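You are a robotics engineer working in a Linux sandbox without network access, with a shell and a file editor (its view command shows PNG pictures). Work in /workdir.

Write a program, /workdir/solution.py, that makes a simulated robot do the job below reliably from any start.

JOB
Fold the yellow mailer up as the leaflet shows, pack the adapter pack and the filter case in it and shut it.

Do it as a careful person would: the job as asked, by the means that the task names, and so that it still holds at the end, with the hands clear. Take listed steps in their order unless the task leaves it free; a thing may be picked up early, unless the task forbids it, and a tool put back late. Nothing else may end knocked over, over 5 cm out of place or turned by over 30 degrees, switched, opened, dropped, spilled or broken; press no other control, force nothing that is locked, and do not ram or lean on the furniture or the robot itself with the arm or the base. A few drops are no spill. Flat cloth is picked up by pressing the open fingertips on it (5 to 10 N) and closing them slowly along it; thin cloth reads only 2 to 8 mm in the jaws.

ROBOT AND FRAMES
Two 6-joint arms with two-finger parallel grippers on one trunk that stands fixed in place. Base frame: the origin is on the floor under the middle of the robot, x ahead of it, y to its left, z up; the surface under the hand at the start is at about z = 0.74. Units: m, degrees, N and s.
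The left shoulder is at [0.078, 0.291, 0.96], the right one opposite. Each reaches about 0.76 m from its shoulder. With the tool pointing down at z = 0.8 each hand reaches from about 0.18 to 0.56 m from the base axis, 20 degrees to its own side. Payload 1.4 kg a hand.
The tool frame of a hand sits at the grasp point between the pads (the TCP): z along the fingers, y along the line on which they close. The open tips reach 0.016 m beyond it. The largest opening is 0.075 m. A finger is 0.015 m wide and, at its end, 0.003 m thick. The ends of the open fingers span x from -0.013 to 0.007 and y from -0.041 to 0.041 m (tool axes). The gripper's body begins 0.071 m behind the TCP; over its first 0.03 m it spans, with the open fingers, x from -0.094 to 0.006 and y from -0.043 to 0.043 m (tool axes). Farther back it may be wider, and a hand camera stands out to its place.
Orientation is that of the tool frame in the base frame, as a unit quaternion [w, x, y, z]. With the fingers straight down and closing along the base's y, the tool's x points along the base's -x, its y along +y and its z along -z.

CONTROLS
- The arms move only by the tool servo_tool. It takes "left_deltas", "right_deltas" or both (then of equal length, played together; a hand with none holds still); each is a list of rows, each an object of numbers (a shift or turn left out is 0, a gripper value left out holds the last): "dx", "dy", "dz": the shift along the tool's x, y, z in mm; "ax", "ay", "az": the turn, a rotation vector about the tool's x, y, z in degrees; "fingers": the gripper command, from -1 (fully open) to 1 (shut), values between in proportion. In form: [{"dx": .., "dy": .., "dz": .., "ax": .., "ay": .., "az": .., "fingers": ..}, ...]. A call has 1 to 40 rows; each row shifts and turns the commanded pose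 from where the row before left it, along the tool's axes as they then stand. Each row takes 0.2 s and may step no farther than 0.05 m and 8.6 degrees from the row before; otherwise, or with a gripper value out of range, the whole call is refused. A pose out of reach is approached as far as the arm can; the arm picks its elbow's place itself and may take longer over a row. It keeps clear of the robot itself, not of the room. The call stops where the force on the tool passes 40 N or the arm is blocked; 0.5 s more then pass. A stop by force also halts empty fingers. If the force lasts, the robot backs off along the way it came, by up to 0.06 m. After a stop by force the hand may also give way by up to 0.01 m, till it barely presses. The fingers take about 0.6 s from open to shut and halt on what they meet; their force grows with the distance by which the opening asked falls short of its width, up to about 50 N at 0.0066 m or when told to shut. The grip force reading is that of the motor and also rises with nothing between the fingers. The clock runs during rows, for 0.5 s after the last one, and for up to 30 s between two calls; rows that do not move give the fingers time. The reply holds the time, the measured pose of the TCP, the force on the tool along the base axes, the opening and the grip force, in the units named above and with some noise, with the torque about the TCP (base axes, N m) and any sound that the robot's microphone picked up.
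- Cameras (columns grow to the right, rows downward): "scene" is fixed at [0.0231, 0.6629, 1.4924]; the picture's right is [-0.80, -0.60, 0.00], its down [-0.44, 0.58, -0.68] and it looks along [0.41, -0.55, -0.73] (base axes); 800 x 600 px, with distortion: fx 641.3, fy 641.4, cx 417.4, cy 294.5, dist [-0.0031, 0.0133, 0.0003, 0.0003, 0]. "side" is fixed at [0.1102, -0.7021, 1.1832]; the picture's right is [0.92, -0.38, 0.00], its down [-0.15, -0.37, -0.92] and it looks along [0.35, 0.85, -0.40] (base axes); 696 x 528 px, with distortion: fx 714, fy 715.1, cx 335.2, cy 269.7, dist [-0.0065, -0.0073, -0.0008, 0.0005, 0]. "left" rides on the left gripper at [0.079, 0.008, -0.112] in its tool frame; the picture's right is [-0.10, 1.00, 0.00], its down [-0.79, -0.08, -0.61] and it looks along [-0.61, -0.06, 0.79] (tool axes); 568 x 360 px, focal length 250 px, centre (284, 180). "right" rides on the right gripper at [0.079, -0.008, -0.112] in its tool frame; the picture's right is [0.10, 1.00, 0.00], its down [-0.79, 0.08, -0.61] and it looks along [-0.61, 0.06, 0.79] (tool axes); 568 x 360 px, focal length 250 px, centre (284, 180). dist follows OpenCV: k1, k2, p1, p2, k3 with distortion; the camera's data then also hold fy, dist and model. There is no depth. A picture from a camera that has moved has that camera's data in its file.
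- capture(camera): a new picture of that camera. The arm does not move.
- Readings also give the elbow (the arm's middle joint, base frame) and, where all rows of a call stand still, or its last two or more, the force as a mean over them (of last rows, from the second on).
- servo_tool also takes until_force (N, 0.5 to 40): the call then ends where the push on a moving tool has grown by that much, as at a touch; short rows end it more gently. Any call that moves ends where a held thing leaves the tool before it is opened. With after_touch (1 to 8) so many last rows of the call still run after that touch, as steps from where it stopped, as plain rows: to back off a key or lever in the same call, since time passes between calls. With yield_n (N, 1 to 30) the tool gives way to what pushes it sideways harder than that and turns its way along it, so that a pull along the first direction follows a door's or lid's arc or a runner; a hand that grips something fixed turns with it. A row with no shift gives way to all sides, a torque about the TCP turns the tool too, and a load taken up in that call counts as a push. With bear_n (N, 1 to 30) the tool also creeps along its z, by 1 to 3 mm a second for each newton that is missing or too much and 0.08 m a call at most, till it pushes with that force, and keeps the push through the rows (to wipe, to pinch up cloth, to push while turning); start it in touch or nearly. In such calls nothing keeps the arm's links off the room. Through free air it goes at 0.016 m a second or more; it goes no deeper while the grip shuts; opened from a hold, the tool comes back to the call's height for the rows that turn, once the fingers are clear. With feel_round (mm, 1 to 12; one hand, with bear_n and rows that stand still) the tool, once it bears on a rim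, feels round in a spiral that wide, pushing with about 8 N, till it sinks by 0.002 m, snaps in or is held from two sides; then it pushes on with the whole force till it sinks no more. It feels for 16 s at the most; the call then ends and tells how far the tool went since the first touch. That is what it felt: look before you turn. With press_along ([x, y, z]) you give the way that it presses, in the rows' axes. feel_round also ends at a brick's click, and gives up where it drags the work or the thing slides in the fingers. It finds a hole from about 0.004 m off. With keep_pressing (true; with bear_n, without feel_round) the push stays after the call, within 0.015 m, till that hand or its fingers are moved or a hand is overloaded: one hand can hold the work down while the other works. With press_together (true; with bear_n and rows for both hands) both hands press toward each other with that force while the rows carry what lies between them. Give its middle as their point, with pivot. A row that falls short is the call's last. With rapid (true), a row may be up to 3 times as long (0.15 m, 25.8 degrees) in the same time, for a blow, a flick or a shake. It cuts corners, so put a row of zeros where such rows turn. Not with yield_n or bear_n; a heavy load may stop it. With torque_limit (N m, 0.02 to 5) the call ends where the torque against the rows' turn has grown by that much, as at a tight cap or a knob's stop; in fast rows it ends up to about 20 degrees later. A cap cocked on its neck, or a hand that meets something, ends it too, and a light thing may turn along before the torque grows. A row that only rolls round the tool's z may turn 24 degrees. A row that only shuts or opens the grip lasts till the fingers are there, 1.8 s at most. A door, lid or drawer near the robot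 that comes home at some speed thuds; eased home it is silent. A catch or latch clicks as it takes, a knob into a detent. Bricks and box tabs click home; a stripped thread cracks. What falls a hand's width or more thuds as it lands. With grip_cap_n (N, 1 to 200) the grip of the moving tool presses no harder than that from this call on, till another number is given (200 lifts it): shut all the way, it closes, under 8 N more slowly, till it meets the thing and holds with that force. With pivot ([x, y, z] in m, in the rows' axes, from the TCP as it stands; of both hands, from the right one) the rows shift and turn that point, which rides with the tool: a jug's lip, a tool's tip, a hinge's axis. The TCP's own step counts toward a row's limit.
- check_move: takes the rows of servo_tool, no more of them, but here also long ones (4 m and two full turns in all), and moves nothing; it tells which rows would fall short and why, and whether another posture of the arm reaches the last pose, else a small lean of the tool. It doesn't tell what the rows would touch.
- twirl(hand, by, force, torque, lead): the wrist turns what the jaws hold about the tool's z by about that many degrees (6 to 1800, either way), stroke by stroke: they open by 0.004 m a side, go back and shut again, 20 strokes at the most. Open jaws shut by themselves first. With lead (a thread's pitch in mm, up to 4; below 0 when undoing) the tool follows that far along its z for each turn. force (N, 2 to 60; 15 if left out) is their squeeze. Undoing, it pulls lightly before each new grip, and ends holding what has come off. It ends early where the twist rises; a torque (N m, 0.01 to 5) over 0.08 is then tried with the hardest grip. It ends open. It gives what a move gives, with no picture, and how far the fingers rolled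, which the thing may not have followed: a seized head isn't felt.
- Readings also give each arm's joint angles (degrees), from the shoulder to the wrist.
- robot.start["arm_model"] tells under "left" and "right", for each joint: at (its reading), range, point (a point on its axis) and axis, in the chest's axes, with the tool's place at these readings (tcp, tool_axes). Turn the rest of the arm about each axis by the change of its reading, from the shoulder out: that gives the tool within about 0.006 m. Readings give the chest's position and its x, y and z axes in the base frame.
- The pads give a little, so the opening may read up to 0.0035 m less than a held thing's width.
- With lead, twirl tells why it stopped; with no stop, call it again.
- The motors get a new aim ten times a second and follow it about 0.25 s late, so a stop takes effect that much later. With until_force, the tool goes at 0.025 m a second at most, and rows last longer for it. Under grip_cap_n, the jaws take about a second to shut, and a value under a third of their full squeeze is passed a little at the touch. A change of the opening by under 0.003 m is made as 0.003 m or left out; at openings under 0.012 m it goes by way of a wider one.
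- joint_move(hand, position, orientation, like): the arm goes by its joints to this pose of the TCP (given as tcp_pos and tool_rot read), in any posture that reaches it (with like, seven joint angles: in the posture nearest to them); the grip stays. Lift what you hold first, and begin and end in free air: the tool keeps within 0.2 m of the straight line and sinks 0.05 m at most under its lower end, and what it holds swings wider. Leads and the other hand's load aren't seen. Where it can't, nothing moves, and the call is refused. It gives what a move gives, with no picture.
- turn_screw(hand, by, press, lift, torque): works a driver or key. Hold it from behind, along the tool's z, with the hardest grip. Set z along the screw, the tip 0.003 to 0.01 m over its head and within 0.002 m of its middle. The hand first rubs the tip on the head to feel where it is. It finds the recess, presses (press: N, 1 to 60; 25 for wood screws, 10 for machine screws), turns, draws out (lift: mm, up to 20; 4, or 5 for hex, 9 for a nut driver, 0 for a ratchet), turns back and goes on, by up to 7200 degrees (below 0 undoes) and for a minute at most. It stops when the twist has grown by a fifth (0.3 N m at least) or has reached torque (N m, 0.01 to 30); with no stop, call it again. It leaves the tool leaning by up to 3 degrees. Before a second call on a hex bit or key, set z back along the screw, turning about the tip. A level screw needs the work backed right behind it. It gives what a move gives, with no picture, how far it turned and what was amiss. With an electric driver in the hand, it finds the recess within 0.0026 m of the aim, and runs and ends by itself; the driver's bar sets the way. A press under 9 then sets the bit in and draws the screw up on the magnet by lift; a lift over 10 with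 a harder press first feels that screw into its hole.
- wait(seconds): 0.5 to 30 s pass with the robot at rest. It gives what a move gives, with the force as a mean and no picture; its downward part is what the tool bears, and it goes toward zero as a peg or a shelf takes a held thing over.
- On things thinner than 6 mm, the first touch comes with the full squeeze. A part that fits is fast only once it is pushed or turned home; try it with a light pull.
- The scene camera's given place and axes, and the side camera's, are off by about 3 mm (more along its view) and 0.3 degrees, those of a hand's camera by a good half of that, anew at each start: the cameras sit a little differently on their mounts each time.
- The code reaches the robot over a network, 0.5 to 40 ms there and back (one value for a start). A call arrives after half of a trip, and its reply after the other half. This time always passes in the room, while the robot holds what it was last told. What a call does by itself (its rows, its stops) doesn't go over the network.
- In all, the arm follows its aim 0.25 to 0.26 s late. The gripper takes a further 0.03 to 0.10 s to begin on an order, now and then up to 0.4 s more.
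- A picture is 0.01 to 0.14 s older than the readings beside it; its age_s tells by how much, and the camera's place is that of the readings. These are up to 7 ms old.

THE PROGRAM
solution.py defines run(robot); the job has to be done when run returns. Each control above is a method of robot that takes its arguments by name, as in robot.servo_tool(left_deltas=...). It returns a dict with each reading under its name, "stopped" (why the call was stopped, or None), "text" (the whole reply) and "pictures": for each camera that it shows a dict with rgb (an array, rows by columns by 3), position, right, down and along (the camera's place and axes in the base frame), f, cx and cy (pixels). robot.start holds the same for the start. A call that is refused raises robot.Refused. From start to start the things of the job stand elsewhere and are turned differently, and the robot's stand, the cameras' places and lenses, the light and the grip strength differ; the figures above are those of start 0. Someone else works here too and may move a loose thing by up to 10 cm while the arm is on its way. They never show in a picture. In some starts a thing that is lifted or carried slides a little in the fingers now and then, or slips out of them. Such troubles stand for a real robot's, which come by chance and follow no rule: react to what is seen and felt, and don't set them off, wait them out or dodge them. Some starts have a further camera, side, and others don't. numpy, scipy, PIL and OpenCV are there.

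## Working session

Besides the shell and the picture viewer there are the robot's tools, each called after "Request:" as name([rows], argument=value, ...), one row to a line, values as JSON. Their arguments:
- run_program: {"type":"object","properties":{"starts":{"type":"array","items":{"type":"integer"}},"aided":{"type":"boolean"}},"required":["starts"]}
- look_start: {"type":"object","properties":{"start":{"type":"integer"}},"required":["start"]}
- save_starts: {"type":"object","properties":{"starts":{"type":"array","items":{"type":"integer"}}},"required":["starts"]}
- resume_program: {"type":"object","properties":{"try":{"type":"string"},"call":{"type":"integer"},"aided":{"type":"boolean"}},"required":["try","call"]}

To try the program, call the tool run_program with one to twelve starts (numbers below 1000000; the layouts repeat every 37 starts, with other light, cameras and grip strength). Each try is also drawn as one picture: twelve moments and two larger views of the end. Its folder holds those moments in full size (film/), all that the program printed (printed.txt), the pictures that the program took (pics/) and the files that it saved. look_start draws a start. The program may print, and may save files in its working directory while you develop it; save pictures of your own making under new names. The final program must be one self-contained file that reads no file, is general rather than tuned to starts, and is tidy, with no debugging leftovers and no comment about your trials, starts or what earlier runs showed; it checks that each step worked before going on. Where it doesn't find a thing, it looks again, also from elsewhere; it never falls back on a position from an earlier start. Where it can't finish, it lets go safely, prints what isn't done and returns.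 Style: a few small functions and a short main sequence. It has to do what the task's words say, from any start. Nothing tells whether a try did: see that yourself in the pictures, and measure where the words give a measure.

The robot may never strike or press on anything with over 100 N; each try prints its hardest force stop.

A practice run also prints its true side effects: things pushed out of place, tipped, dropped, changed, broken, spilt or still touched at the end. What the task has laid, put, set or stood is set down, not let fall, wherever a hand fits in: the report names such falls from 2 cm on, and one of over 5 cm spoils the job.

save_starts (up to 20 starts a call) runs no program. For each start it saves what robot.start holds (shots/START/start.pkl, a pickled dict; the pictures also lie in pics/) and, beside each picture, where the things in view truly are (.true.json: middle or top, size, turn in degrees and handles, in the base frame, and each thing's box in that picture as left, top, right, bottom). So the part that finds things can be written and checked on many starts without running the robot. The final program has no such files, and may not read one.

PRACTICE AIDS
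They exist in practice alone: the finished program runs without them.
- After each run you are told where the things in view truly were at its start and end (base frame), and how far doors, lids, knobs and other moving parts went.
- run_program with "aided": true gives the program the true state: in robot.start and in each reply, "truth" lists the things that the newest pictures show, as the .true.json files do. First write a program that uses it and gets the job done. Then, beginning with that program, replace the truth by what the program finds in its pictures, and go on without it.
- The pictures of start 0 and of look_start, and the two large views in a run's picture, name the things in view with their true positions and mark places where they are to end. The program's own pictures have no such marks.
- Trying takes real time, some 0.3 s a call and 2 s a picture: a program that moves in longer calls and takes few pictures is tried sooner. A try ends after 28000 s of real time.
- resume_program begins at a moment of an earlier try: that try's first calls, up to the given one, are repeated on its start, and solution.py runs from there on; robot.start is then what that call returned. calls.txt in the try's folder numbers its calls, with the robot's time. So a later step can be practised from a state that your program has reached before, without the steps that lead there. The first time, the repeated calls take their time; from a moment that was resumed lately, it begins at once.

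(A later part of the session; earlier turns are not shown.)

```bash
cd /workdir && ls && wc -l src/*.py final.py && cat solution.py && cat build.py
```

```text
__pycache__
blank0.py
build.py
cal1.pkl
cal1.py
cal2.py
cal3.py
cal34.pkl
cal4.py
caps.pkl
caps.py
core.py
dev.py
dev2.py
dry.py
dry2.py
env.py
feas.py
feas2.py
feas3.py
final.py
geo.py
gv.py
kin.py
lab.py
lib0.py
log.pkl
marks
marks.pkl
old
p1.py
p10.py
p11.py
p12.py
p13.py
p14.py
p15.py
p16.py
p17.py
p18.py
p2.py
p3.py
p4.py
p5.py
p6.py
p7.py
p8.py
p9.py
pics
plan.py
runs
shots
sight34.pkl
solution.py
sp.npy
src
start0
state.pkl
stiff.py
stubs.py
t1.py
t2.py
t_find.py
t_loc.py
t_map.py
t_view.py
tab.py
top.py
tp.py
v
   177 src/a_model.py
   209 src/b_see.py
   235 src/c_arms.py
    88 src/d_look.py
   112 src/e_place.py
   229 src/f_fold.py
   117 src/g_pack.py
    96 src/h_lid.py
    78 src/i_main.py
  1341 final.py
  2682 total
import sys;sys.path.insert(0,'/workdir')
from dev2 import *
run=guarded(job)
import glob
open('/workdir/final.py','w').write(''.join(open(f).read() for f in sorted(glob.glob('/workdir/src/*.py'))).rstrip()+'\n')
```

```bash
cd /workdir && cat src/a_model.py src/b_see.py
```

```text
import re

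import cv2
import numpy as np
from scipy.ndimage import map_coordinates
from scipy.optimize import least_squares

X, Y, Z = np.eye(3)
TABLE = 740.0
CARD = 2.6


class Failed(Exception):
    """A step that did not work."""


# ---------------------------------------------------------------- geometry

def turn(axis, degrees):
    return cv2.Rodrigues(np.radians(np.asarray(axis, float) * degrees))[0]


def rotvec(R):
    return np.degrees(cv2.Rodrigues(R)[0].ravel())


def pose(p=(0, 0, 0), R=np.eye(3)):
    T = np.eye(4)
    T[:3, :3], T[:3, 3] = R, p
    return T


def inv(T):
    return pose(-T[:3, :3].T @ T[:3, 3], T[:3, :3].T)


def apply(T, points):
    return np.asarray(points, float) @ T[:3, :3].T + T[:3, 3]


def shift(v):
    """The pose for a shift and a rotation vector."""
    return pose(v[:3], turn(v[3:], 1))


def unshift(T):
    return np.r_[T[:3, 3], rotvec(T[:3, :3])]


def on_table(x, y, yaw):
    return pose((x, y, TABLE), turn(Z, yaw))


def place_of(T):
    return np.array([T[0, 3], T[1, 3], np.degrees(np.arctan2(T[1, 0], T[0, 0]))])


def wrap(degrees, period=360):
    return (degrees + period / 2) % period - period / 2


def way(degrees):
    return np.array([np.cos(np.radians(degrees)), np.sin(np.radians(degrees))])


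def about(point, axis, degrees):
    R = turn(axis, degrees)
    return pose(point - R @ point, R)


WORLD = on_table(0, 0, 0)


# ---------------------------------------------------------------- the blank
# Mailer frame: origin under the middle of the floor, x towards the lid, y to the left.

def whole(half):
    return half + [(x, -y) for x, y in half[::-1]]


def cut_panels():
    """name: (parent, a point on the crease, way out from the crease, outline)"""
    ear = [(59, 85), (59, 133), (63, 137.7), (99.5, 137.7), (113.8, 113), (115.5, 85)]
    panels = {
        'floor': (None, None, None, whole([(-56.5, 88.2), (56.5, 88.2)])),
        'front wall': ('floor', (-56.5, 0), -X,
                       whole([(-106.5, 1), (-109.7, 7.8), (-117.6, 11), (-117.6, 85), (-56.5, 85)])),
        'back wall': ('floor', (56.5, 0), X, whole([(56.5, 85), (117.5, 85)])),
        'lid': ('back wall', (117.5, 0), X, whole([(117.5, 77.3), (227.3, 77.3)])),
        'tuck flap': ('lid', (227.3, 0), X,
                      whole([(227.3, 72.7), (262, 72.6), (272.5, 69.2), (279, 62.7), (282.1, 53)]))}
    for side, s in (('left', 1), ('right', -1)):
        for name, parent, crease, outline in (
                ('front ear', 'front wall', 85, [(-x, y) for x, y in ear]),
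                ('back ear', 'back wall', 85, ear),
                ('outer wall', 'floor', 88.2, [(-57.5, 88.2), (-57.5, 149.3), (57.5, 149.3), (57.5, 88.2)]),
                ('wall top', f'{side} outer wall', 149.3, [(-54, 149.3), (-53.8, 156.2), (53.8, 156.2), (54, 149.3)]),
                ('inner wall', f'{side} wall top', 156.2, [(-53.8, 156.2), (-51, 215.9), (51, 215.9), (53.8, 156.2)]),
                ('lid wing', 'lid', 77.3, [(119.5, 77.3), (122.5, 88.5), (128, 98.3), (138.7, 110.2), (152.4, 120.4),
                                           (168, 129.3), (202.5, 129.3), (220.7, 77.3)])):
            panels[f'{side} {name}'] = (parent, (0, s * crease), s * Y, [(x, s * y) for x, y in outline])
    return panels


PANELS = cut_panels()
NAMES = list(PANELS)
WALLS = ['front wall', 'back wall']
BOX = {name: 82 if 'top' in name else 98 if 'inner' in name else 90 for name in NAMES if 'wall' in name or 'ear' in name}
VERTEX = np.array([(x, y, 0) for panel in PANELS.values() for x, y in panel[3]])
VERTEX_OWNER = np.array([i for i, panel in enumerate(PANELS.values()) for _ in panel[3]])
VERTEX_ENDS = np.flatnonzero(np.diff(VERTEX_OWNER)) + 1
CORNER = np.array([125, 225])


def flat_map():
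    """The panel at each place of the flat blank, in half millimetres; -1 beside it."""
    labels = np.full((900, 820), -1, np.int8)
    for i, (_, _, _, outline) in enumerate(PANELS.values()):
        cv2.fillPoly(labels, [np.round((outline + CORNER) * 32).astype(np.int32)], i, shift=4)
    return labels


LABELS = flat_map()


def panel_at(points):
    u, v = np.round((points[:, :2] + CORNER) * 2).astype(int).T
    return LABELS[v.clip(0, 899), u.clip(0, 819)]


def rim_points():
    """Points round each panel: panel, place, outward normal, and whether the card is cut there."""
    rows = []
    for i, (_, _, _, outline) in enumerate(PANELS.values()):
        P = np.c_[outline, np.zeros(len(outline))]
        Q = np.roll(P, -1, 0)
        sense = np.sign(np.cross(P, Q)[:, 2].sum())
        for a, b in zip(P, Q):
            length = np.linalg.norm(b - a)
            normal = sense * np.cross(b - a, Z) / length
            rows += [(i, *(a + (b - a) * t / length), *normal) for t in np.arange(3, length - 2.9, 4)]
    rows = np.array(rows)
    place, normal = rows[:, 1:4], rows[:, 4:]
    return rows[:, 0].astype(int), place, normal, panel_at(place + 0.8 * normal) < 0


OWNER, RIM, NORMAL, CUT = rim_points()


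def panel_poses(fold):
    """Each panel's pose in the mailer frame; its own z = 0 is the middle of the card."""
    poses = {'floor': pose((0, 0, CARD / 2))}
    for name in NAMES[1:]:
        parent, point, out, _ = PANELS[name]
        poses[name] = poses[parent] @ about(np.r_[point, 0], (out[1], -out[0], 0), fold[name])
    return np.array(list(poses.values()))


def carry(poses, owner, points):
    return np.einsum('nij,nj->ni', poses[owner, :3, :3], points) + poses[owner, :3, 3]


class Mailer:
    """Where the mailer lies and how far each crease is folded."""

    def __init__(self, frame, fold=None):
        self.frame = frame
        self.fold = dict(fold or dict.fromkeys(NAMES[1:], 0.0))

    def corners(self):
        return carry(self.frame @ panel_poses(self.fold), VERTEX_OWNER, VERTEX)

    def rim(self):
        """Points round all its panels, in its own frame."""
        return carry(panel_poses(self.fold), OWNER, RIM)


# ---------------------------------------------------------------- pictures

class Picture:
    def __init__(self, data):
        self.data = data
        axes = np.array([data['right'], data['down'], data['along']], float).T
        self.pose = pose(np.array(data['position']) * 1000, turn(rotvec(axes), 1))
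        self.rgb = cv2.GaussianBlur(np.asarray(data['rgb'], np.float32), (0, 0), 0.6)
        r, g, b = cv2.split(self.rgb)
        self.chroma = (r + g) / 2 - b
        self.yellow = 2 * (np.minimum(r, 1.25 * g) - b) / (r + g + 20)
        self.dark = self.rgb.max(2) < 0.5 * np.median(self.rgb.max(2))
        self.card = self.votes(self.yellow > 0.62)
        robot = cv2.morphologyEx(np.uint8(self.dark & (self.yellow < 0.3)), cv2.MORPH_OPEN, np.ones((5, 5)))
        self.unhidden = 1.0 - cv2.dilate(robot, np.ones((7, 7)))
        dv, du = np.gradient(np.log(r + g + 30))
        gate = cv2.dilate(np.uint8(self.yellow > 0.62), np.ones((5, 5)))
        self.lines = [cv2.GaussianBlur(gate * a, (0, 0), 1.3) for a in (du * du - dv * dv, 2 * du * dv)]

    def votes(self, mask):
        """At half size: 1 in the mask, 0 where the robot's dark parts may hide it, -1 elsewhere."""
        return np.where(mask, 1, self.dark - 1.0).astype(np.float32)[::2, ::2].copy()

    def project(self, points):
        """Pixels of points given in the camera's frame."""
        d = self.data
        x, y = np.moveaxis(points[..., :2] / np.maximum(points[..., 2:], 1), -1, 0)
        k1, k2, p1, p2, k3 = d.get('dist', [0] * 5)
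        r = np.minimum(x * x + y * y, 2)
        g = 1 + k1 * r + k2 * r ** 2 + k3 * r ** 3
        x, y = x * g + 2 * p1 * x * y + p2 * (r + 2 * x * x), y * g + p1 * (r + 2 * y * y) + 2 * p2 * x * y
        return np.stack([d['cx'] - 0.5 + d['f'] * x, d['cy'] - 0.5 + d.get('fy', d['f']) * y], -1)

    def pixels(self, points):
        return self.project(apply(inv(self.pose), points))


def sample(image, pixels, outside=np.nan):
    return map_coordinates(image, [pixels[..., 1], pixels[..., 0]], order=1, cval=outside)


def covered(votes, outlines):
    """The sum of the votes within these outlines, which are given in pixels."""
    mask = np.zeros(votes.shape, np.uint8)
    for outline in outlines:
        cv2.fillPoly(mask, [np.round(outline.clip(-4000, 4000) * 8).astype(np.int32)], 1, shift=4)
    return cv2.mean(votes, mask)[0] * cv2.countNonZero(mask)


def climb(score, starts, steps, rounds=4):
    """From the best of the starts, go on in ever smaller steps while the score rises."""
    best = np.array(max(starts, key=score), float)
    for k in range(rounds):
        while True:
            tries = [best, *(best + np.diag(steps) / 2 ** k), *(best - np.diag(steps) / 2 ** k)]
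            better = max(tries, key=score)
            if better is best:
                break
            best = better
    return best


def grid(*axes):
    return np.array(np.meshgrid(*axes)).reshape(len(axes), -1).T


def card_on_ray(poses, eye, points, skip):
    """How far along each ray from the eye (1 at its point) the nearest panel other than skip lies."""
    nearest = np.full(len(points), np.inf)
    for i, T in enumerate(poses):
        a, b = apply(inv(T), eye), apply(inv(T), points)
        t = a[2] / (a[2] - b[:, 2] + 1e-9)
        hit = (t > 0) & (t < 9) & (skip != i) & (panel_at(a + t.clip(0, 9)[:, None] * (b - a)) == i)
        nearest[hit] = np.minimum(nearest[hit], t[hit])
    return nearest


def expected_edges(picture, mailer):
    """The rim points where the yellow should end in this picture: index, place, pixel and normal."""
    poses = inv(picture.pose) @ mailer.frame @ panel_poses(mailer.fold)
    facing = -np.sign((poses[:, :3, 2] * poses[:, :3, 3]).sum(1))[OWNER, None] * Z * CARD / 2
    points = carry(poses, OWNER, RIM + facing)
    pixel = picture.project(points)

    def seen_step(step):
        return picture.project(carry(poses, OWNER, RIM + facing + step)) - pixel

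    normal = seen_step(np.cross(NORMAL, Z)) @ [[0, 1], [-1, 0]]
    normal /= np.linalg.norm(normal, axis=1)[:, None] + 1e-9
    spread = (seen_step(NORMAL) * normal).sum(1)
    normal *= np.sign(spread)[:, None]
    eye = np.zeros(3)
    beyond = points + np.c_[normal, 0 * spread] * points[:, 2:] * 3 / picture.data['f']
    bare = card_on_ray(poses, eye, beyond, OWNER) == np.inf
    dark_cut = CUT & ((seen_step(-2 * facing) * normal).sum(1) > 1)
    shown = card_on_ray(poses, eye, points, OWNER) > 0.98
    ok = shown & (bare | dark_cut) & (np.abs(spread) > 0.1) & (points[:, 2] > 40)
    ok &= np.isfinite(sample(picture.yellow, pixel))
    return np.flatnonzero(ok), (RIM + facing)[ok], pixel[ok], normal[ok]


def nearest_edges(picture, pixel, normal, reach):
    """How far along each normal the yellow really ends; nan where it doesn't within reach."""
    steps = np.arange(-reach - 3, reach + 3.1, 0.5)
    line = pixel[:, None] + steps[:, None] * normal[:, None]
    chroma, yellow = sample(picture.chroma, line), sample(picture.yellow, line)
    drop = np.nan_to_num(chroma[:, 3:-7] - chroma[:, 7:-3])
    strong = (drop > 0.25 * np.maximum(chroma[:, :-10], 20)) & (yellow[:, :-10] > 0.55)
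    peak = strong[:, 1:-1] & (drop[:, 1:-1] >= drop[:, :-2]) & (drop[:, 1:-1] > drop[:, 2:])
    k = np.argmax(peak * (reach + 1 - np.abs(steps[6:-6])), 1)
    a, b, c = (drop[np.arange(len(k)), k + j] for j in range(3))
    offset = steps[k + 6] + 0.25 * (a - c) / (a - 2 * b + c - 1e-6)
    return np.where(peak.any(1), offset, np.nan)


def fit(pictures, mailer, slack, loose, reaches=(20, 14, 9, 6, 4, 2, 2)):
    """Fit the mailer to the edges in the pictures. slack: the doubt in its pose, loose: that in
    the named creases. Gives the fitted mailer and the share of its expected edges that were found."""
    doubt = np.r_[slack, list(loose.values())]

    def varied(v):
        fold = {name: mailer.fold[name] + a for name, a in zip(loose, v[6:])}
        return Mailer(mailer.frame @ shift(v[:6]), {**mailer.fold, **fold})

    def misfit(v):
        m = varied(v)
        poses = m.frame @ panel_poses(m.fold)
        return np.concatenate([((p.pixels(carry(poses, OWNER[i], rim)) - target) * normal).sum(1)
                               for p, i, rim, target, normal in matches])

    v = np.zeros(len(doubt))
    for reach in reaches:
        matches, expected = [], 1
        for picture in pictures:
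            i, rim, pixel, normal = expected_edges(picture, varied(v))
            offset = nearest_edges(picture, pixel, normal, reach)
            ok = np.isfinite(offset)
            matches.append((picture, i[ok], rim[ok], (pixel + offset[:, None] * normal)[ok], normal[ok]))
            expected += len(i)
        error = misfit(v)
        J = np.array([(misfit(v + 0.01 * e) - error) / 0.01 for e in np.eye(len(v))]).T
        step, scale = np.zeros(len(v)), reach / 4
        for _ in range(6):
            weight = 0.1 / (scale ** 2 + (error + J @ step) ** 2)
            step = -np.linalg.solve(J.T * weight @ J + np.diag(doubt ** -2.0), J.T * weight @ error + v / doubt ** 2)
        v = v + step
    return varied(v), (np.abs(misfit(v)) < 1).sum() / expected


def outline_score(pictures, corners):
    """The yellow within the panels that have these corners, less what else lies within them."""
    return sum(covered(p.card, np.split(p.pixels(corners), VERTEX_ENDS)) for p in pictures)


def outline_share(pictures, mailer):
    """1 where the mailer's outline holds nothing but yellow, -1 where it holds none."""
    outlines = [np.split(p.pixels(mailer.corners()), VERTEX_ENDS) for p in pictures]
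    return outline_score(pictures, mailer.corners()) / (1 + sum(covered(abs(p.card), o) for p, o in zip(pictures, outlines)))


def match_outline(pictures, mailer, places):
    """The mailer at the place where its outline covers the most yellow, from the best of these places."""
    corners = apply(inv(mailer.frame), mailer.corners())
    place = climb(lambda v: outline_score(pictures, apply(on_table(*v), corners)), places, [16, 16, 8])
    return Mailer(on_table(*place), mailer.fold)


def line_score(picture, mailer):
    """How well the card's cut edges fall on lines in the picture."""
    poses = inv(picture.pose) @ mailer.frame @ panel_poses(mailer.fold)
    points = carry(poses, OWNER[CUT], RIM[CUT])
    pixel = picture.project(points)
    du, dv = (picture.project(carry(poses, OWNER[CUT], RIM[CUT] + np.cross(NORMAL[CUT], Z))) - pixel).T
    length = np.hypot(du, dv) + 1e-6
    across = sample(picture.lines[0], pixel, 0) * (dv * dv - du * du) - sample(picture.lines[1], pixel, 0) * 2 * du * dv
    found = np.tanh(across.clip(0) / (0.05 * length) ** 2) - 0.3
    shown = (card_on_ray(poses, np.zeros(3), points, OWNER[CUT]) > 0.99) & (points[:, 2] > 40)
    return (found * shown * length.clip(0, 1) * sample(picture.unhidden, pixel, 0)).sum()


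def match_creases(pictures, mailer, loose):
    """Turn one loose crease after the other to the angle that agrees best with the pictures."""
    def score(name, angle):
        tried = Mailer(mailer.frame, {**fold, name: angle})
        return (sum(line_score(p, tried) for p in pictures) + 0.01 * outline_score(pictures, tried.corners())
                - 0.1 * min(abs(angle - mailer.fold[name]), 30))

    fold = dict(mailer.fold)
    for name in sorted(loose, key=NAMES.index):
        for angles in (np.arange(-36, 121, 3.0) - fold[name], np.arange(-2, 3)):
            fold[name] = max(fold[name] + angles, key=lambda angle: score(name, angle))
    return Mailer(mailer.frame, fold)


def locate(pictures, guesses, loose):
    """The mailer's place and its loose creases, from the best of some guesses at its folds."""
    places = place_of(guesses[0].frame) + grid(range(-120, 121, 40), range(-120, 121, 40), (-20, 0, 20))
    mailer = max((match_outline(pictures, guess, places) for guess in guesses),
                 key=lambda m: outline_score(pictures, m.corners()))
    for _ in range(3):
        guess = mailer.fold
        placed, share = fit(pictures, mailer, [8, 8, 1, 0.5, 0.5, 3], dict.fromkeys(loose, 8), (14, 9, 6, 4, 2, 2))
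        mailer = match_creases(pictures, Mailer(placed.frame, guess), loose)
        if all(abs(mailer.fold[name] - guess[name]) < 20 for name in loose):
            break
        mailer = match_outline(pictures, mailer, [place_of(mailer.frame)])
    return Mailer(on_table(*place_of(mailer.frame)), mailer.fold), share
```

```bash
cd /workdir && cat src/c_arms.py src/d_look.py src/e_place.py
```

```text
# ---------------------------------------------------------------- the arms

DOWN = np.diag([-1.0, 1, -1])
FLANGE = pose((166.3, 0, -44), np.array([[0, 0, 1.0], [0, 1, 0], [-1, 0, 0]]))
TIP = np.array([3.0, 0, 15])
ROOM = np.array([[-143, -83, 26, -82, 8, -112], [168, 113, 168, 82, 172, 112]])
STIFFNESS = np.array([350, 420, 160, 21, 21, 14.0])
OPEN = 75.0


def forward(s, q):
    """The tool's pose for the joint angles of the left (s = 1) or right (s = -1) arm."""
    T = np.eye(4)
    for p, axis, angle in (((60, 300 * s, 960), -s * Z, q[0]), ((20, 0, 0), Y, q[1]), ((0, 0, 264), Y, q[2] - 90),
                           ((245, 0, 60), Y, q[3]), ((74, 0, 0), s * Z, q[4] - 90), ((0, 0, 0), -s * X, q[5])):
        T = T @ pose(p, turn(axis, angle))
    return T @ FLANGE


def joints(s, T):
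    wrist = T @ inv(FLANGE)
    x, y, z = wrist[:3, 3] - (60, 300 * s, 960)
    swing = np.degrees(np.arctan2(y, x))
    R = turn(Z, -swing) @ wrist[:3, :3]
    aside = np.degrees(np.arcsin(np.clip(R[1, 0], -1, 1)))
    dip = wrap(np.degrees(np.arctan2(-R[2, 0], R[0, 0])) - 90) + 90
    R = (turn(Y, dip) @ turn(Z, aside)).T @ R
    r = np.hypot(x, y) - 20 - 74 * np.cos(np.radians(dip))
    h = z + 74 * np.sin(np.radians(dip))
    upper, fore = 264, np.hypot(245, 60)
    d = np.clip(np.hypot(r, h), 20, upper + fore - 0.01)
    shoulder = 90 - np.degrees(np.arctan2(h, r) + np.arccos((upper ** 2 + d * d - fore ** 2) / (2 * upper * d)))
    elbow = 180 - np.degrees(np.arccos((upper ** 2 + fore ** 2 - d * d) / (2 * upper * fore)) - np.arctan2(60, 245))
    return np.array([-s * swing, shoulder, elbow, dip - shoulder - elbow + 90, 90 + s * aside,
                     -s * np.degrees(np.arctan2(R[2, 1], R[1, 1]))])


def within_reach(s, T, tip):
    """The joint angles that put the tip where this pose has it, with the tool leaning as little as may be."""
    def misfit(q):
        reached = forward(s, q)
        return np.r_[3 * (apply(reached, tip) - apply(T, tip)), rotvec(T[:3, :3].T @ reached[:3, :3])]

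    q = joints(s, T)
    if (q == q.clip(*ROOM)).all():
        return q
    return least_squares(misfit, q.clip(ROOM[0] + 0.01, ROOM[1] - 0.01), bounds=ROOM, xtol=1e-4).x


def at(x, y, z, yaw=0, pitch=0, roll=0, gap=0, finger=0, push=0, fx=0, fy=0):
    """A stop of the left hand; the right hand takes its mirror image. The fingertips are at x, y, z:
    the middle between them, or the tip on the tool's +y (finger = 1) or -y (finger = -1) side.
    At yaw 0 the jaws close along y and the camera is on the -x side. pitch lowers the camera's side,
    roll lowers the -y side. gap is the opening, push the force downward, fx and fy that along x and y."""
    return np.array([x, y, z, yaw, pitch, roll, gap, finger, push, fx, fy], float)


def changed(stop, **values):
    names = 'x y z yaw pitch roll gap finger push fx fy'.split()
    return np.array([values.get(name, old) for name, old in zip(names, stop)], float)


def above(stop, height):
    return changed(stop, z=stop[2] + height, push=0, fx=0, fy=0)


def behind(stop, distance):
    """The stop drawn back along the fingers."""
    return np.r_[stop[:3] - distance * tool_pose(stop)[:3, 2], stop[3:8], 0, 0, 0]


def carried(stop, T):
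    """The stop, with its force, taken along by a rigid motion."""
    fx, fy, fz = T[:3, :3] @ (stop[9], stop[10], -stop[8])
    return changed(stop_of(T @ tool_pose(stop), stop[6], stop[7]), push=-fz, fx=fx, fy=fy)


def tool_pose(stop):
    R = turn(Z, stop[3]) @ turn(Y, -stop[4]) @ turn(X, stop[5]) @ DOWN
    return pose(stop[:3] - R @ (TIP + stop[7] * stop[6] / 2 * Y), R)


def stop_of(T, gap, finger):
    R = T[:3, :3] @ DOWN
    angles = np.degrees([np.arctan2(R[1, 0], R[0, 0]), np.arcsin(R[2, 0]), np.arctan2(R[2, 1], R[2, 2])])
    return at(*apply(T, TIP + finger * gap / 2 * Y), *angles, gap, finger)


class Hand:
    """One arm: what it was last told, and how its true poses differ from its readings."""
    DOUBT = np.array([1, 1, 1, 3, 3, 3, 15, 15, 15, 1, 1, 1, 1.5, 1.5, 1.5, 0.2, 0.2, 0.2])

    def __init__(self, name, reply):
        self.name, self.s = name, 1 if name == 'left' else -1
        self.mirror = np.array([1, self.s, 1, self.s, 1, self.s, 1, self.s, 1, 1, self.s])
        self.set_errors(np.zeros(18))
        self.told = self.aim = self.reading(reply)
        self.gap = min(OPEN, reply[name + '_gripper_width'] * 1000)

    def set_errors(self, errors):
        """Six joint offsets, the shift of the arm's foot and that of the camera."""
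        foot = pose((60, 300 * self.s, 900))
        self.errors, self.foot, self.mount = errors, foot @ shift(errors[6:12]) @ inv(foot), shift(errors[12:])

    def reading(self, reply):
        w, *v = reply[self.name + '_tool_rot']
        sine = np.linalg.norm(v)
        return pose(np.array(reply[self.name + '_tcp_pos']) * 1000,
                    turn(np.array(v) / sine, 2 * np.degrees(np.arctan2(sine, w))))

    def true(self, reading):
        return self.foot @ forward(self.s, joints(self.s, reading) + self.errors[:6])

    def place_camera(self, picture):
        picture.pose = self.true(picture.reading) @ self.mount @ picture.on_tool
        return picture

    def order(self, frame, stop):
        """What to tell the arm so that it comes to this stop and pushes as asked."""
        tip = TIP + stop[7] * stop[6] / 2 * Y
        q = within_reach(self.s, inv(self.foot) @ frame @ tool_pose(stop), tip)
        if stop[8:].any():
            moved = np.array([apply(forward(self.s, q + 0.01 * e), tip) for e in np.eye(6)])
            levers = (moved - apply(forward(self.s, q), tip)) / np.radians(0.01) / 1000
            q = q + np.degrees(levers @ frame[:3, :3] @ (stop[9], stop[10], -stop[8]) / STIFFNESS)
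        return forward(self.s, q - self.errors[:6])

    def path(self, frame, stops, speed):
        """Orders, one for each row, that lead through the stops."""
        stops = np.atleast_2d(stops) * self.mirror
        here = stop_of(inv(frame) @ self.true(self.told), self.gap, stops[0, 7])
        rows = []
        for there in stops:
            here[3] = there[3] + wrap(here[3] - there[3])
            line = np.linspace(here, there, 9)
            orders = [self.order(frame, stop) for stop in line]
            steps = np.array([unshift(inv(a) @ b) for a, b in zip(orders, orders[1:])])
            seconds = 8 * max(np.linalg.norm(steps[:, :3], axis=1).max() / speed,
                              np.linalg.norm(steps[:, 3:], axis=1).max() / 41, abs(there[6] - here[6]) / 800)
            line = np.linspace(here, there, 2 + int(seconds / 0.2))[1:]
            rows += [(self.order(frame, stop), stop[6]) for stop in line]
            here = there.copy()
        return rows

    def row(self, order, gap):
        step = unshift(inv(self.told) @ order)
        step = np.round(step / max(1, np.linalg.norm(step[:3]) / 49.5, np.linalg.norm(step[3:]) / 8.55), 2)
        self.told, self.aim, self.gap = self.told @ shift(step), order, gap
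        values = np.r_[step, np.clip(1 - 2 * gap / OPEN, -1, 1)]
        return dict(zip(('dx', 'dy', 'dz', 'ax', 'ay', 'az', 'fingers'), values.tolist()))


class Cell:
    """The robot and what is known of the things before it."""

    def __init__(self, robot):
        self.robot, self.reply = robot, robot.start
        self.hands = self.left, self.right = Hand('left', self.reply), Hand('right', self.reply)
        self.mailer = Mailer(WORLD)
        self.table, self.clicks, self.locked, self.packed = None, 0, set(), set()

    @property
    def fold(self):
        return self.mailer.fold

    def other(self, hand):
        return self.right if hand is self.left else self.left

    def move(self, plans, speed=240, frame=None, may_slip=False, **options):
        """Lead each hand through its stops, given in the mailer frame unless another is named."""
        frame = self.mailer.frame if frame is None else frame
        paths = {hand: hand.path(frame, stops, speed) for hand, stops in plans.items()}
        while any(paths.values()):
            count = min(40, max(map(len, paths.values())))
            rows = {hand.name + '_deltas': [hand.row(*(path[i] if i < len(path) else (hand.aim, hand.gap)))
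                                            for i in range(count)] for hand, path in paths.items()}
            self.reply = self.robot.servo_tool(**rows, **options)
            self.clicks += 'click' in str(self.reply.get('heard'))
            stopped = self.reply['stopped']
            if stopped:
                for hand in self.hands:
                    hand.told = hand.reading(self.reply)
                if not (may_slip and 'left the tool' in stopped):
                    raise Failed(f'the arm stopped: {stopped}')
                count = int(re.search(r'row (\d+)', stopped)[1])
                paths = {hand: paths.get(hand, [])[count:] + [(hand.aim, hand.gap)] for hand in self.hands}
            else:
                paths = {hand: path[count:] for hand, path in paths.items()}

    def wait(self, seconds):
        self.reply = self.robot.wait(seconds=seconds)

    def gap(self, hand):
        return min(OPEN, self.reply[hand.name + '_gripper_width'] * 1000)

    def tip(self, hand, finger=0, frame=None):
        """Where the hand's fingertips are, in the terms of its stops."""
        T = inv(self.mailer.frame if frame is None else frame) @ hand.true(hand.reading(self.reply))
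        return stop_of(T, self.gap(hand), finger * hand.s) * hand.mirror

    def look(self, hand):
        """A picture from the hand's camera, with the camera's true pose."""
        picture = Picture(self.robot.capture(camera=hand.name)['pictures'][hand.name])
        picture.reading = hand.reading(self.reply)
        picture.on_tool = inv(picture.reading) @ picture.pose
        return hand.place_camera(picture)


def park(cell, *hands):
    """Take these hands out of the way, to their own sides."""
    middle = 0.8 * cell.mailer.frame[1, 3]
    cell.move({hand: [at(340, 330 + hand.s * middle, 200, gap=hand.gap)] for hand in hands}, frame=WORLD)


def back_off(cell):
    """Let go of the card and draw both hands back and up."""
    for hand in cell.hands:
        here = cell.tip(hand, frame=WORLD)
        here = changed(here, gap=min(OPEN, here[6] + 20))
        back = behind(here, np.clip(220 - here[2], 0, 70))
        stops = [here, here, back, changed(back, z=max(back[2], 200))]
        for _ in range(3):
            try:
                cell.move({hand: stops}, speed=120, frame=WORLD, may_slip=True)
                break
            except Failed:
                stops = stops[-1:]


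def press(cell, hand, stop, height=40):
    """Come down on a place and push on it."""
    cell.move({hand: [above(stop, height), above(stop, 8)]})
    cell.move({hand: [above(stop, 0), above(stop, 0), stop, stop]}, speed=50)


# ---------------------------------------------------------------- looking

BLANK_VIEWS = [at(-10, 130, 110, 0, 15, -45), at(-60, 60, 130, -20, 30, -20), at(-60, 90, 130, -70, 30, 25),
               at(-30, 100, 130, -80, 40, -5), at(-50, 90, 130, -30, 15, -20)]
NEAR_VIEW, FAR_VIEW = at(-70, 130, 150, -40, 35, -15, OPEN), at(-80, 170, 170, -8, 35, 0)


def view_frame(cell):
    """The mailer's frame, as far as the arms can follow it."""
    return on_table(*np.clip(place_of(cell.mailer.frame), (375, 110, 0), (430, 260, 20)))


def find_blank(cell):
    """Find the flat blank anywhere on the table: with the fixed cameras, or else with the hands' too."""
    places = grid(range(250, 650, 50), range(-200, 500, 50), range(0, 360, 20))
    fixed = [name for name in ('scene', 'side') if name in cell.robot.start['pictures']]
    for attempt in range(3):
        cell.move({hand: [at(320, 400, 250, -45 * attempt, 0, 0, OPEN)] * 3 for hand in cell.hands}, frame=WORLD)
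        pictures = [Picture(cell.robot.capture(camera=name)['pictures'][name]) for name in fixed]
        pictures += [cell.look(hand) for hand in cell.hands] if attempt else []
        cell.mailer = match_outline(pictures, cell.mailer, places)
        if outline_share(pictures, cell.mailer) > 0.6 - 0.1 * attempt:
            return
    raise Failed('the blank is not to be found')


def solve_errors(sightings, frame):
    """The arms' errors and the blank's place, from its poses as the hand cameras saw them."""
    hands = list(sightings)

    def misfit(v):
        rest = [v[:3] / 20]
        blank = frame @ pose((v[0], v[1], 0), turn(Z, v[2]))
        for hand, errors in zip(hands, v[3:].reshape(-1, 18)):
            hand.set_errors(errors)
            rest.append(errors / Hand.DOUBT)
            for picture, seen in sightings[hand]:
                rest.append(unshift(inv(blank) @ hand.true(picture.reading) @ hand.mount @ seen) / np.repeat([0.4, 0.1], 3))
        return np.concatenate(rest)

    best = least_squares(misfit, np.zeros(3 + 18 * len(hands)), method='lm').x
    return np.abs(misfit(best)).max(), frame @ pose((best[0], best[1], 0), turn(Z, best[2]))


def sight_blank(cell, hand):
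    """Pictures of the flat blank from several sides, each with the blank's pose on the tool."""
    sightings = []
    park(cell, cell.other(hand))
    for view in BLANK_VIEWS:
        cell.move({hand: [view] * 3}, frame=view_frame(cell))
        picture = cell.look(hand)
        near = place_of(cell.mailer.frame) + grid(range(-120, 121, 40), range(-120, 121, 40), (-15, 0, 15))
        seen, share = fit([picture], match_outline([picture], cell.mailer, near), [20, 20, 20, 4, 4, 4], {},
                          (28, 20, 14, 9, 6, 4, 2, 2))
        if share > 0.5:
            sightings.append((picture, picture.on_tool @ inv(picture.pose) @ seen.frame))
    return sightings


def calibrate(cell):
    """Work out the arms' errors by looking at the flat blank. Gives the pictures, with their true poses."""
    for _ in range(3):
        sightings = {hand: sight_blank(cell, hand) for hand in cell.hands}
        worst, frame = solve_errors(sightings, cell.mailer.frame)
        if worst < 8 and min(map(len, sightings.values())) >= 4:
            cell.mailer.frame = frame
            return [hand.place_camera(picture) for hand in cell.hands for picture, _ in sightings[hand]]
        for hand in cell.hands:
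            hand.set_errors(np.zeros(18))
        find_blank(cell)
    raise Failed('the views of the blank do not agree')


def survey(cell, loose=(), before=None):
    """Look at the mailer with both hands and update its place and the named creases."""
    guesses = [cell.mailer] + ([Mailer(cell.mailer.frame, before)] if before else [])
    views = [FAR_VIEW, NEAR_VIEW] if cell.mailer.fold['left inner wall'] > 80 else [NEAR_VIEW, FAR_VIEW]
    pictures = []
    for view in views + [above(FAR_VIEW, 100)]:
        cell.move({hand: [view] * 3 for hand in cell.hands}, frame=view_frame(cell))
        pictures = pictures[-2:] + [cell.look(hand) for hand in cell.hands]
        mailer, share = locate(pictures, guesses, loose)
        if share > 0.3 and outline_share(pictures, mailer) > 0.6:
            cell.mailer = mailer
            return pictures
    raise Failed('the mailer is not to be made out')


# ---------------------------------------------------------------- room on the table

class Table:
    """Where the table ends in front, and how far each place on it is from the things that stand there."""
    STEP, SHAPE, CORNER = 5, (180, 240), np.array([100, -500])

    def __init__(self, pictures, mailer):
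        cells = np.dstack([*np.indices(self.SHAPE), np.zeros(self.SHAPE)]) * self.STEP + (*self.CORNER, TABLE)
        blank = np.uint8(panel_at(apply(inv(mailer.frame), cells.reshape(-1, 3))) >= 0).reshape(self.SHAPE)
        under, near = (cv2.dilate(blank, np.ones((size, size))) > 0 for size in (5, 21))
        votes = np.zeros(self.SHAPE)
        for picture in pictures:
            pixel = picture.pixels(cells)
            colour = np.log(np.stack([sample(c, pixel) for c in cv2.split(picture.rgb)], -1) + 5)
            seen = sample(picture.unhidden, pixel, 0) > 0.99
            colour -= np.median(colour[seen & near & ~under], 0)
            bare = (np.ptp(colour, axis=-1) < 0.09) & (colour.mean(-1) > -0.6) & (colour.mean(-1) < 0.3)
            votes += seen * np.where(bare, 1, -0.9)
        no_table = ((votes > 0) & ~under).sum(1)[:self.cell(mailer.frame[:3, 3])[0]] < 10
        self.edge = self.CORNER[0] + self.STEP * np.flatnonzero(np.r_[True, no_table])[-1]
        taken = np.uint8((votes < 0) & ~under & (cells[..., 0] > self.edge + 25))
        taken = cv2.morphologyEx(taken, cv2.MORPH_OPEN, np.ones((5, 5)))
        self.distance = cv2.distanceTransform(1 - taken, cv2.DIST_L2, 5) * self.STEP

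    def cell(self, points):
        return tuple(np.round((points[..., :2] - self.CORNER) / self.STEP).astype(int).clip(0, np.array(self.SHAPE) - 1).T)

    def crowding(self, rim, place, room=15):
        """By how much the mailer at this place comes too near to things, or to the table's edge."""
        nearest = self.distance[self.cell(apply(on_table(*place), rim))].min()
        return max(room - nearest, 0) + max(self.edge + 75 - place[0], 0)


WORK_PLACE = np.array([392, 140, 10])


def low_rim(mailer):
    rim = mailer.rim()[::3]
    return rim[rim[:, 2] < 70]


def work_place(cell):
    """The free place for the mailer that is handiest for the arms."""
    rim = low_rim(cell.mailer)
    return min(WORK_PLACE + grid(range(-60, 61, 6), range(0, 181, 6), [0]),
               key=lambda place: abs(place - WORK_PLACE) @ (1, 0.6, 0) + 20 * cell.table.crowding(rim, place))


def in_place(cell):
    here = place_of(cell.mailer.frame)
    off = here - work_place(cell)
    return (abs(off) < (14, 22, 5)).all() and cell.table.crowding(low_rim(cell.mailer), here, 5) < 10


def turning_place(cell, here, goal):
    """Where to turn the blank on its way, so that it sweeps over nothing."""
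    def cost(via):
        corners = np.array([here, (*via, here[2]), (*via, goal[2]), goal])
        path = np.linspace(corners[:-1], corners[1:], 9)[1:].reshape(-1, 3)
        length = np.linalg.norm(np.diff(corners[:, :2], axis=0), axis=1) @ (1.2, 0, 1)
        return length + 0.5 * max(via[1] - 220, 0) + 5 * sum(cell.table.crowding(rim, place) for place in path)

    rim = low_rim(cell.mailer)
    return min(grid(range(330, 441, 15), range(110, 321, 15)), key=cost)


def drag(cell, grips, places):
    """Press a fingertip of each hand on the blank, at these points, and draw it through the places."""
    plans = {}
    for hand, point in grips.items():
        points = np.array([apply(on_table(*place) @ inv(on_table(*places[0])), (*point, TABLE))[:2] for place in places])
        pull = np.gradient(points, axis=0)
        pull *= 6 / np.linalg.norm(pull, axis=1)[:, None]
        plans[hand] = [at(x, hand.s * y, CARD, -60, 20, 0, 0, 0, 9, fx, hand.s * fy) for (x, y), (fx, fy) in zip(points, pull)]
    starts = {hand: changed(stops[0], fx=0, fy=0) for hand, stops in plans.items()}
    cell.move({hand: [above(stop, 70), above(stop, 8)] for hand, stop in starts.items()}, frame=WORLD)
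    cell.move({hand: [above(starts[hand], 0), starts[hand]] + stops + stops[-1:] * 2 for hand, stops in plans.items()},
              speed=60, frame=WORLD)
    cell.move({hand: [above(stops[-1], 2), above(stops[-1], 70)] for hand, stops in plans.items()}, frame=WORLD)
    cell.mailer.frame = on_table(*places[-1])


def move_blank(cell):
    """One stroke towards the work place: one hand shifts the flat blank, two hands turn it."""
    here, goal = place_of(cell.mailer.frame), work_place(cell)
    by = wrap(goal[2] - here[2])
    target = turning_place(cell, here, np.r_[goal[:2], here[2] + by]) if abs(by) >= 5 else goal[:2]
    if abs(by) >= 5 and np.linalg.norm(target - here[:2]) < 25:
        by = np.clip(by, -70, 70)
        grips = {hand: here[:2] + hand.s * 95 * way(100 - by / 2) for hand in cell.hands}
        drag(cell, grips, np.linspace(here, here + (0, 0, by), 2 + int(abs(by) / 6)))
    else:
        park(cell, cell.right)
        drag(cell, {cell.left: here[:2]}, [here, np.r_[target, here[2]]])


def on_front_wall(gap, tilt=0, y=35):
    """The fingers astride the standing front wall, which is tipped outwards by tilt."""
    return carried(at(-56.5, y, 29, -90, 30, 0, gap), about((-56.5, 0, CARD / 2), Y, -tilt))


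def move_box(cell):
    """Take the mailer by its front wall and slide it to the work place."""
    open_, shut = on_front_wall(34), on_front_wall(0)
    cell.move({cell.left: [changed(above(open_, 70), y=90), above(open_, 40), open_]})
    cell.move({cell.left: [shut] * 4}, grip_cap_n=200)
    cell.mailer.frame = on_table(*work_place(cell))
    cell.move({cell.left: [shut] * 3}, speed=80)
    cell.move({cell.left: [open_] * 3}, may_slip=True)
    cell.move({cell.left: [above(open_, 45), changed(above(open_, 70), y=90)]}, may_slip=True)
```

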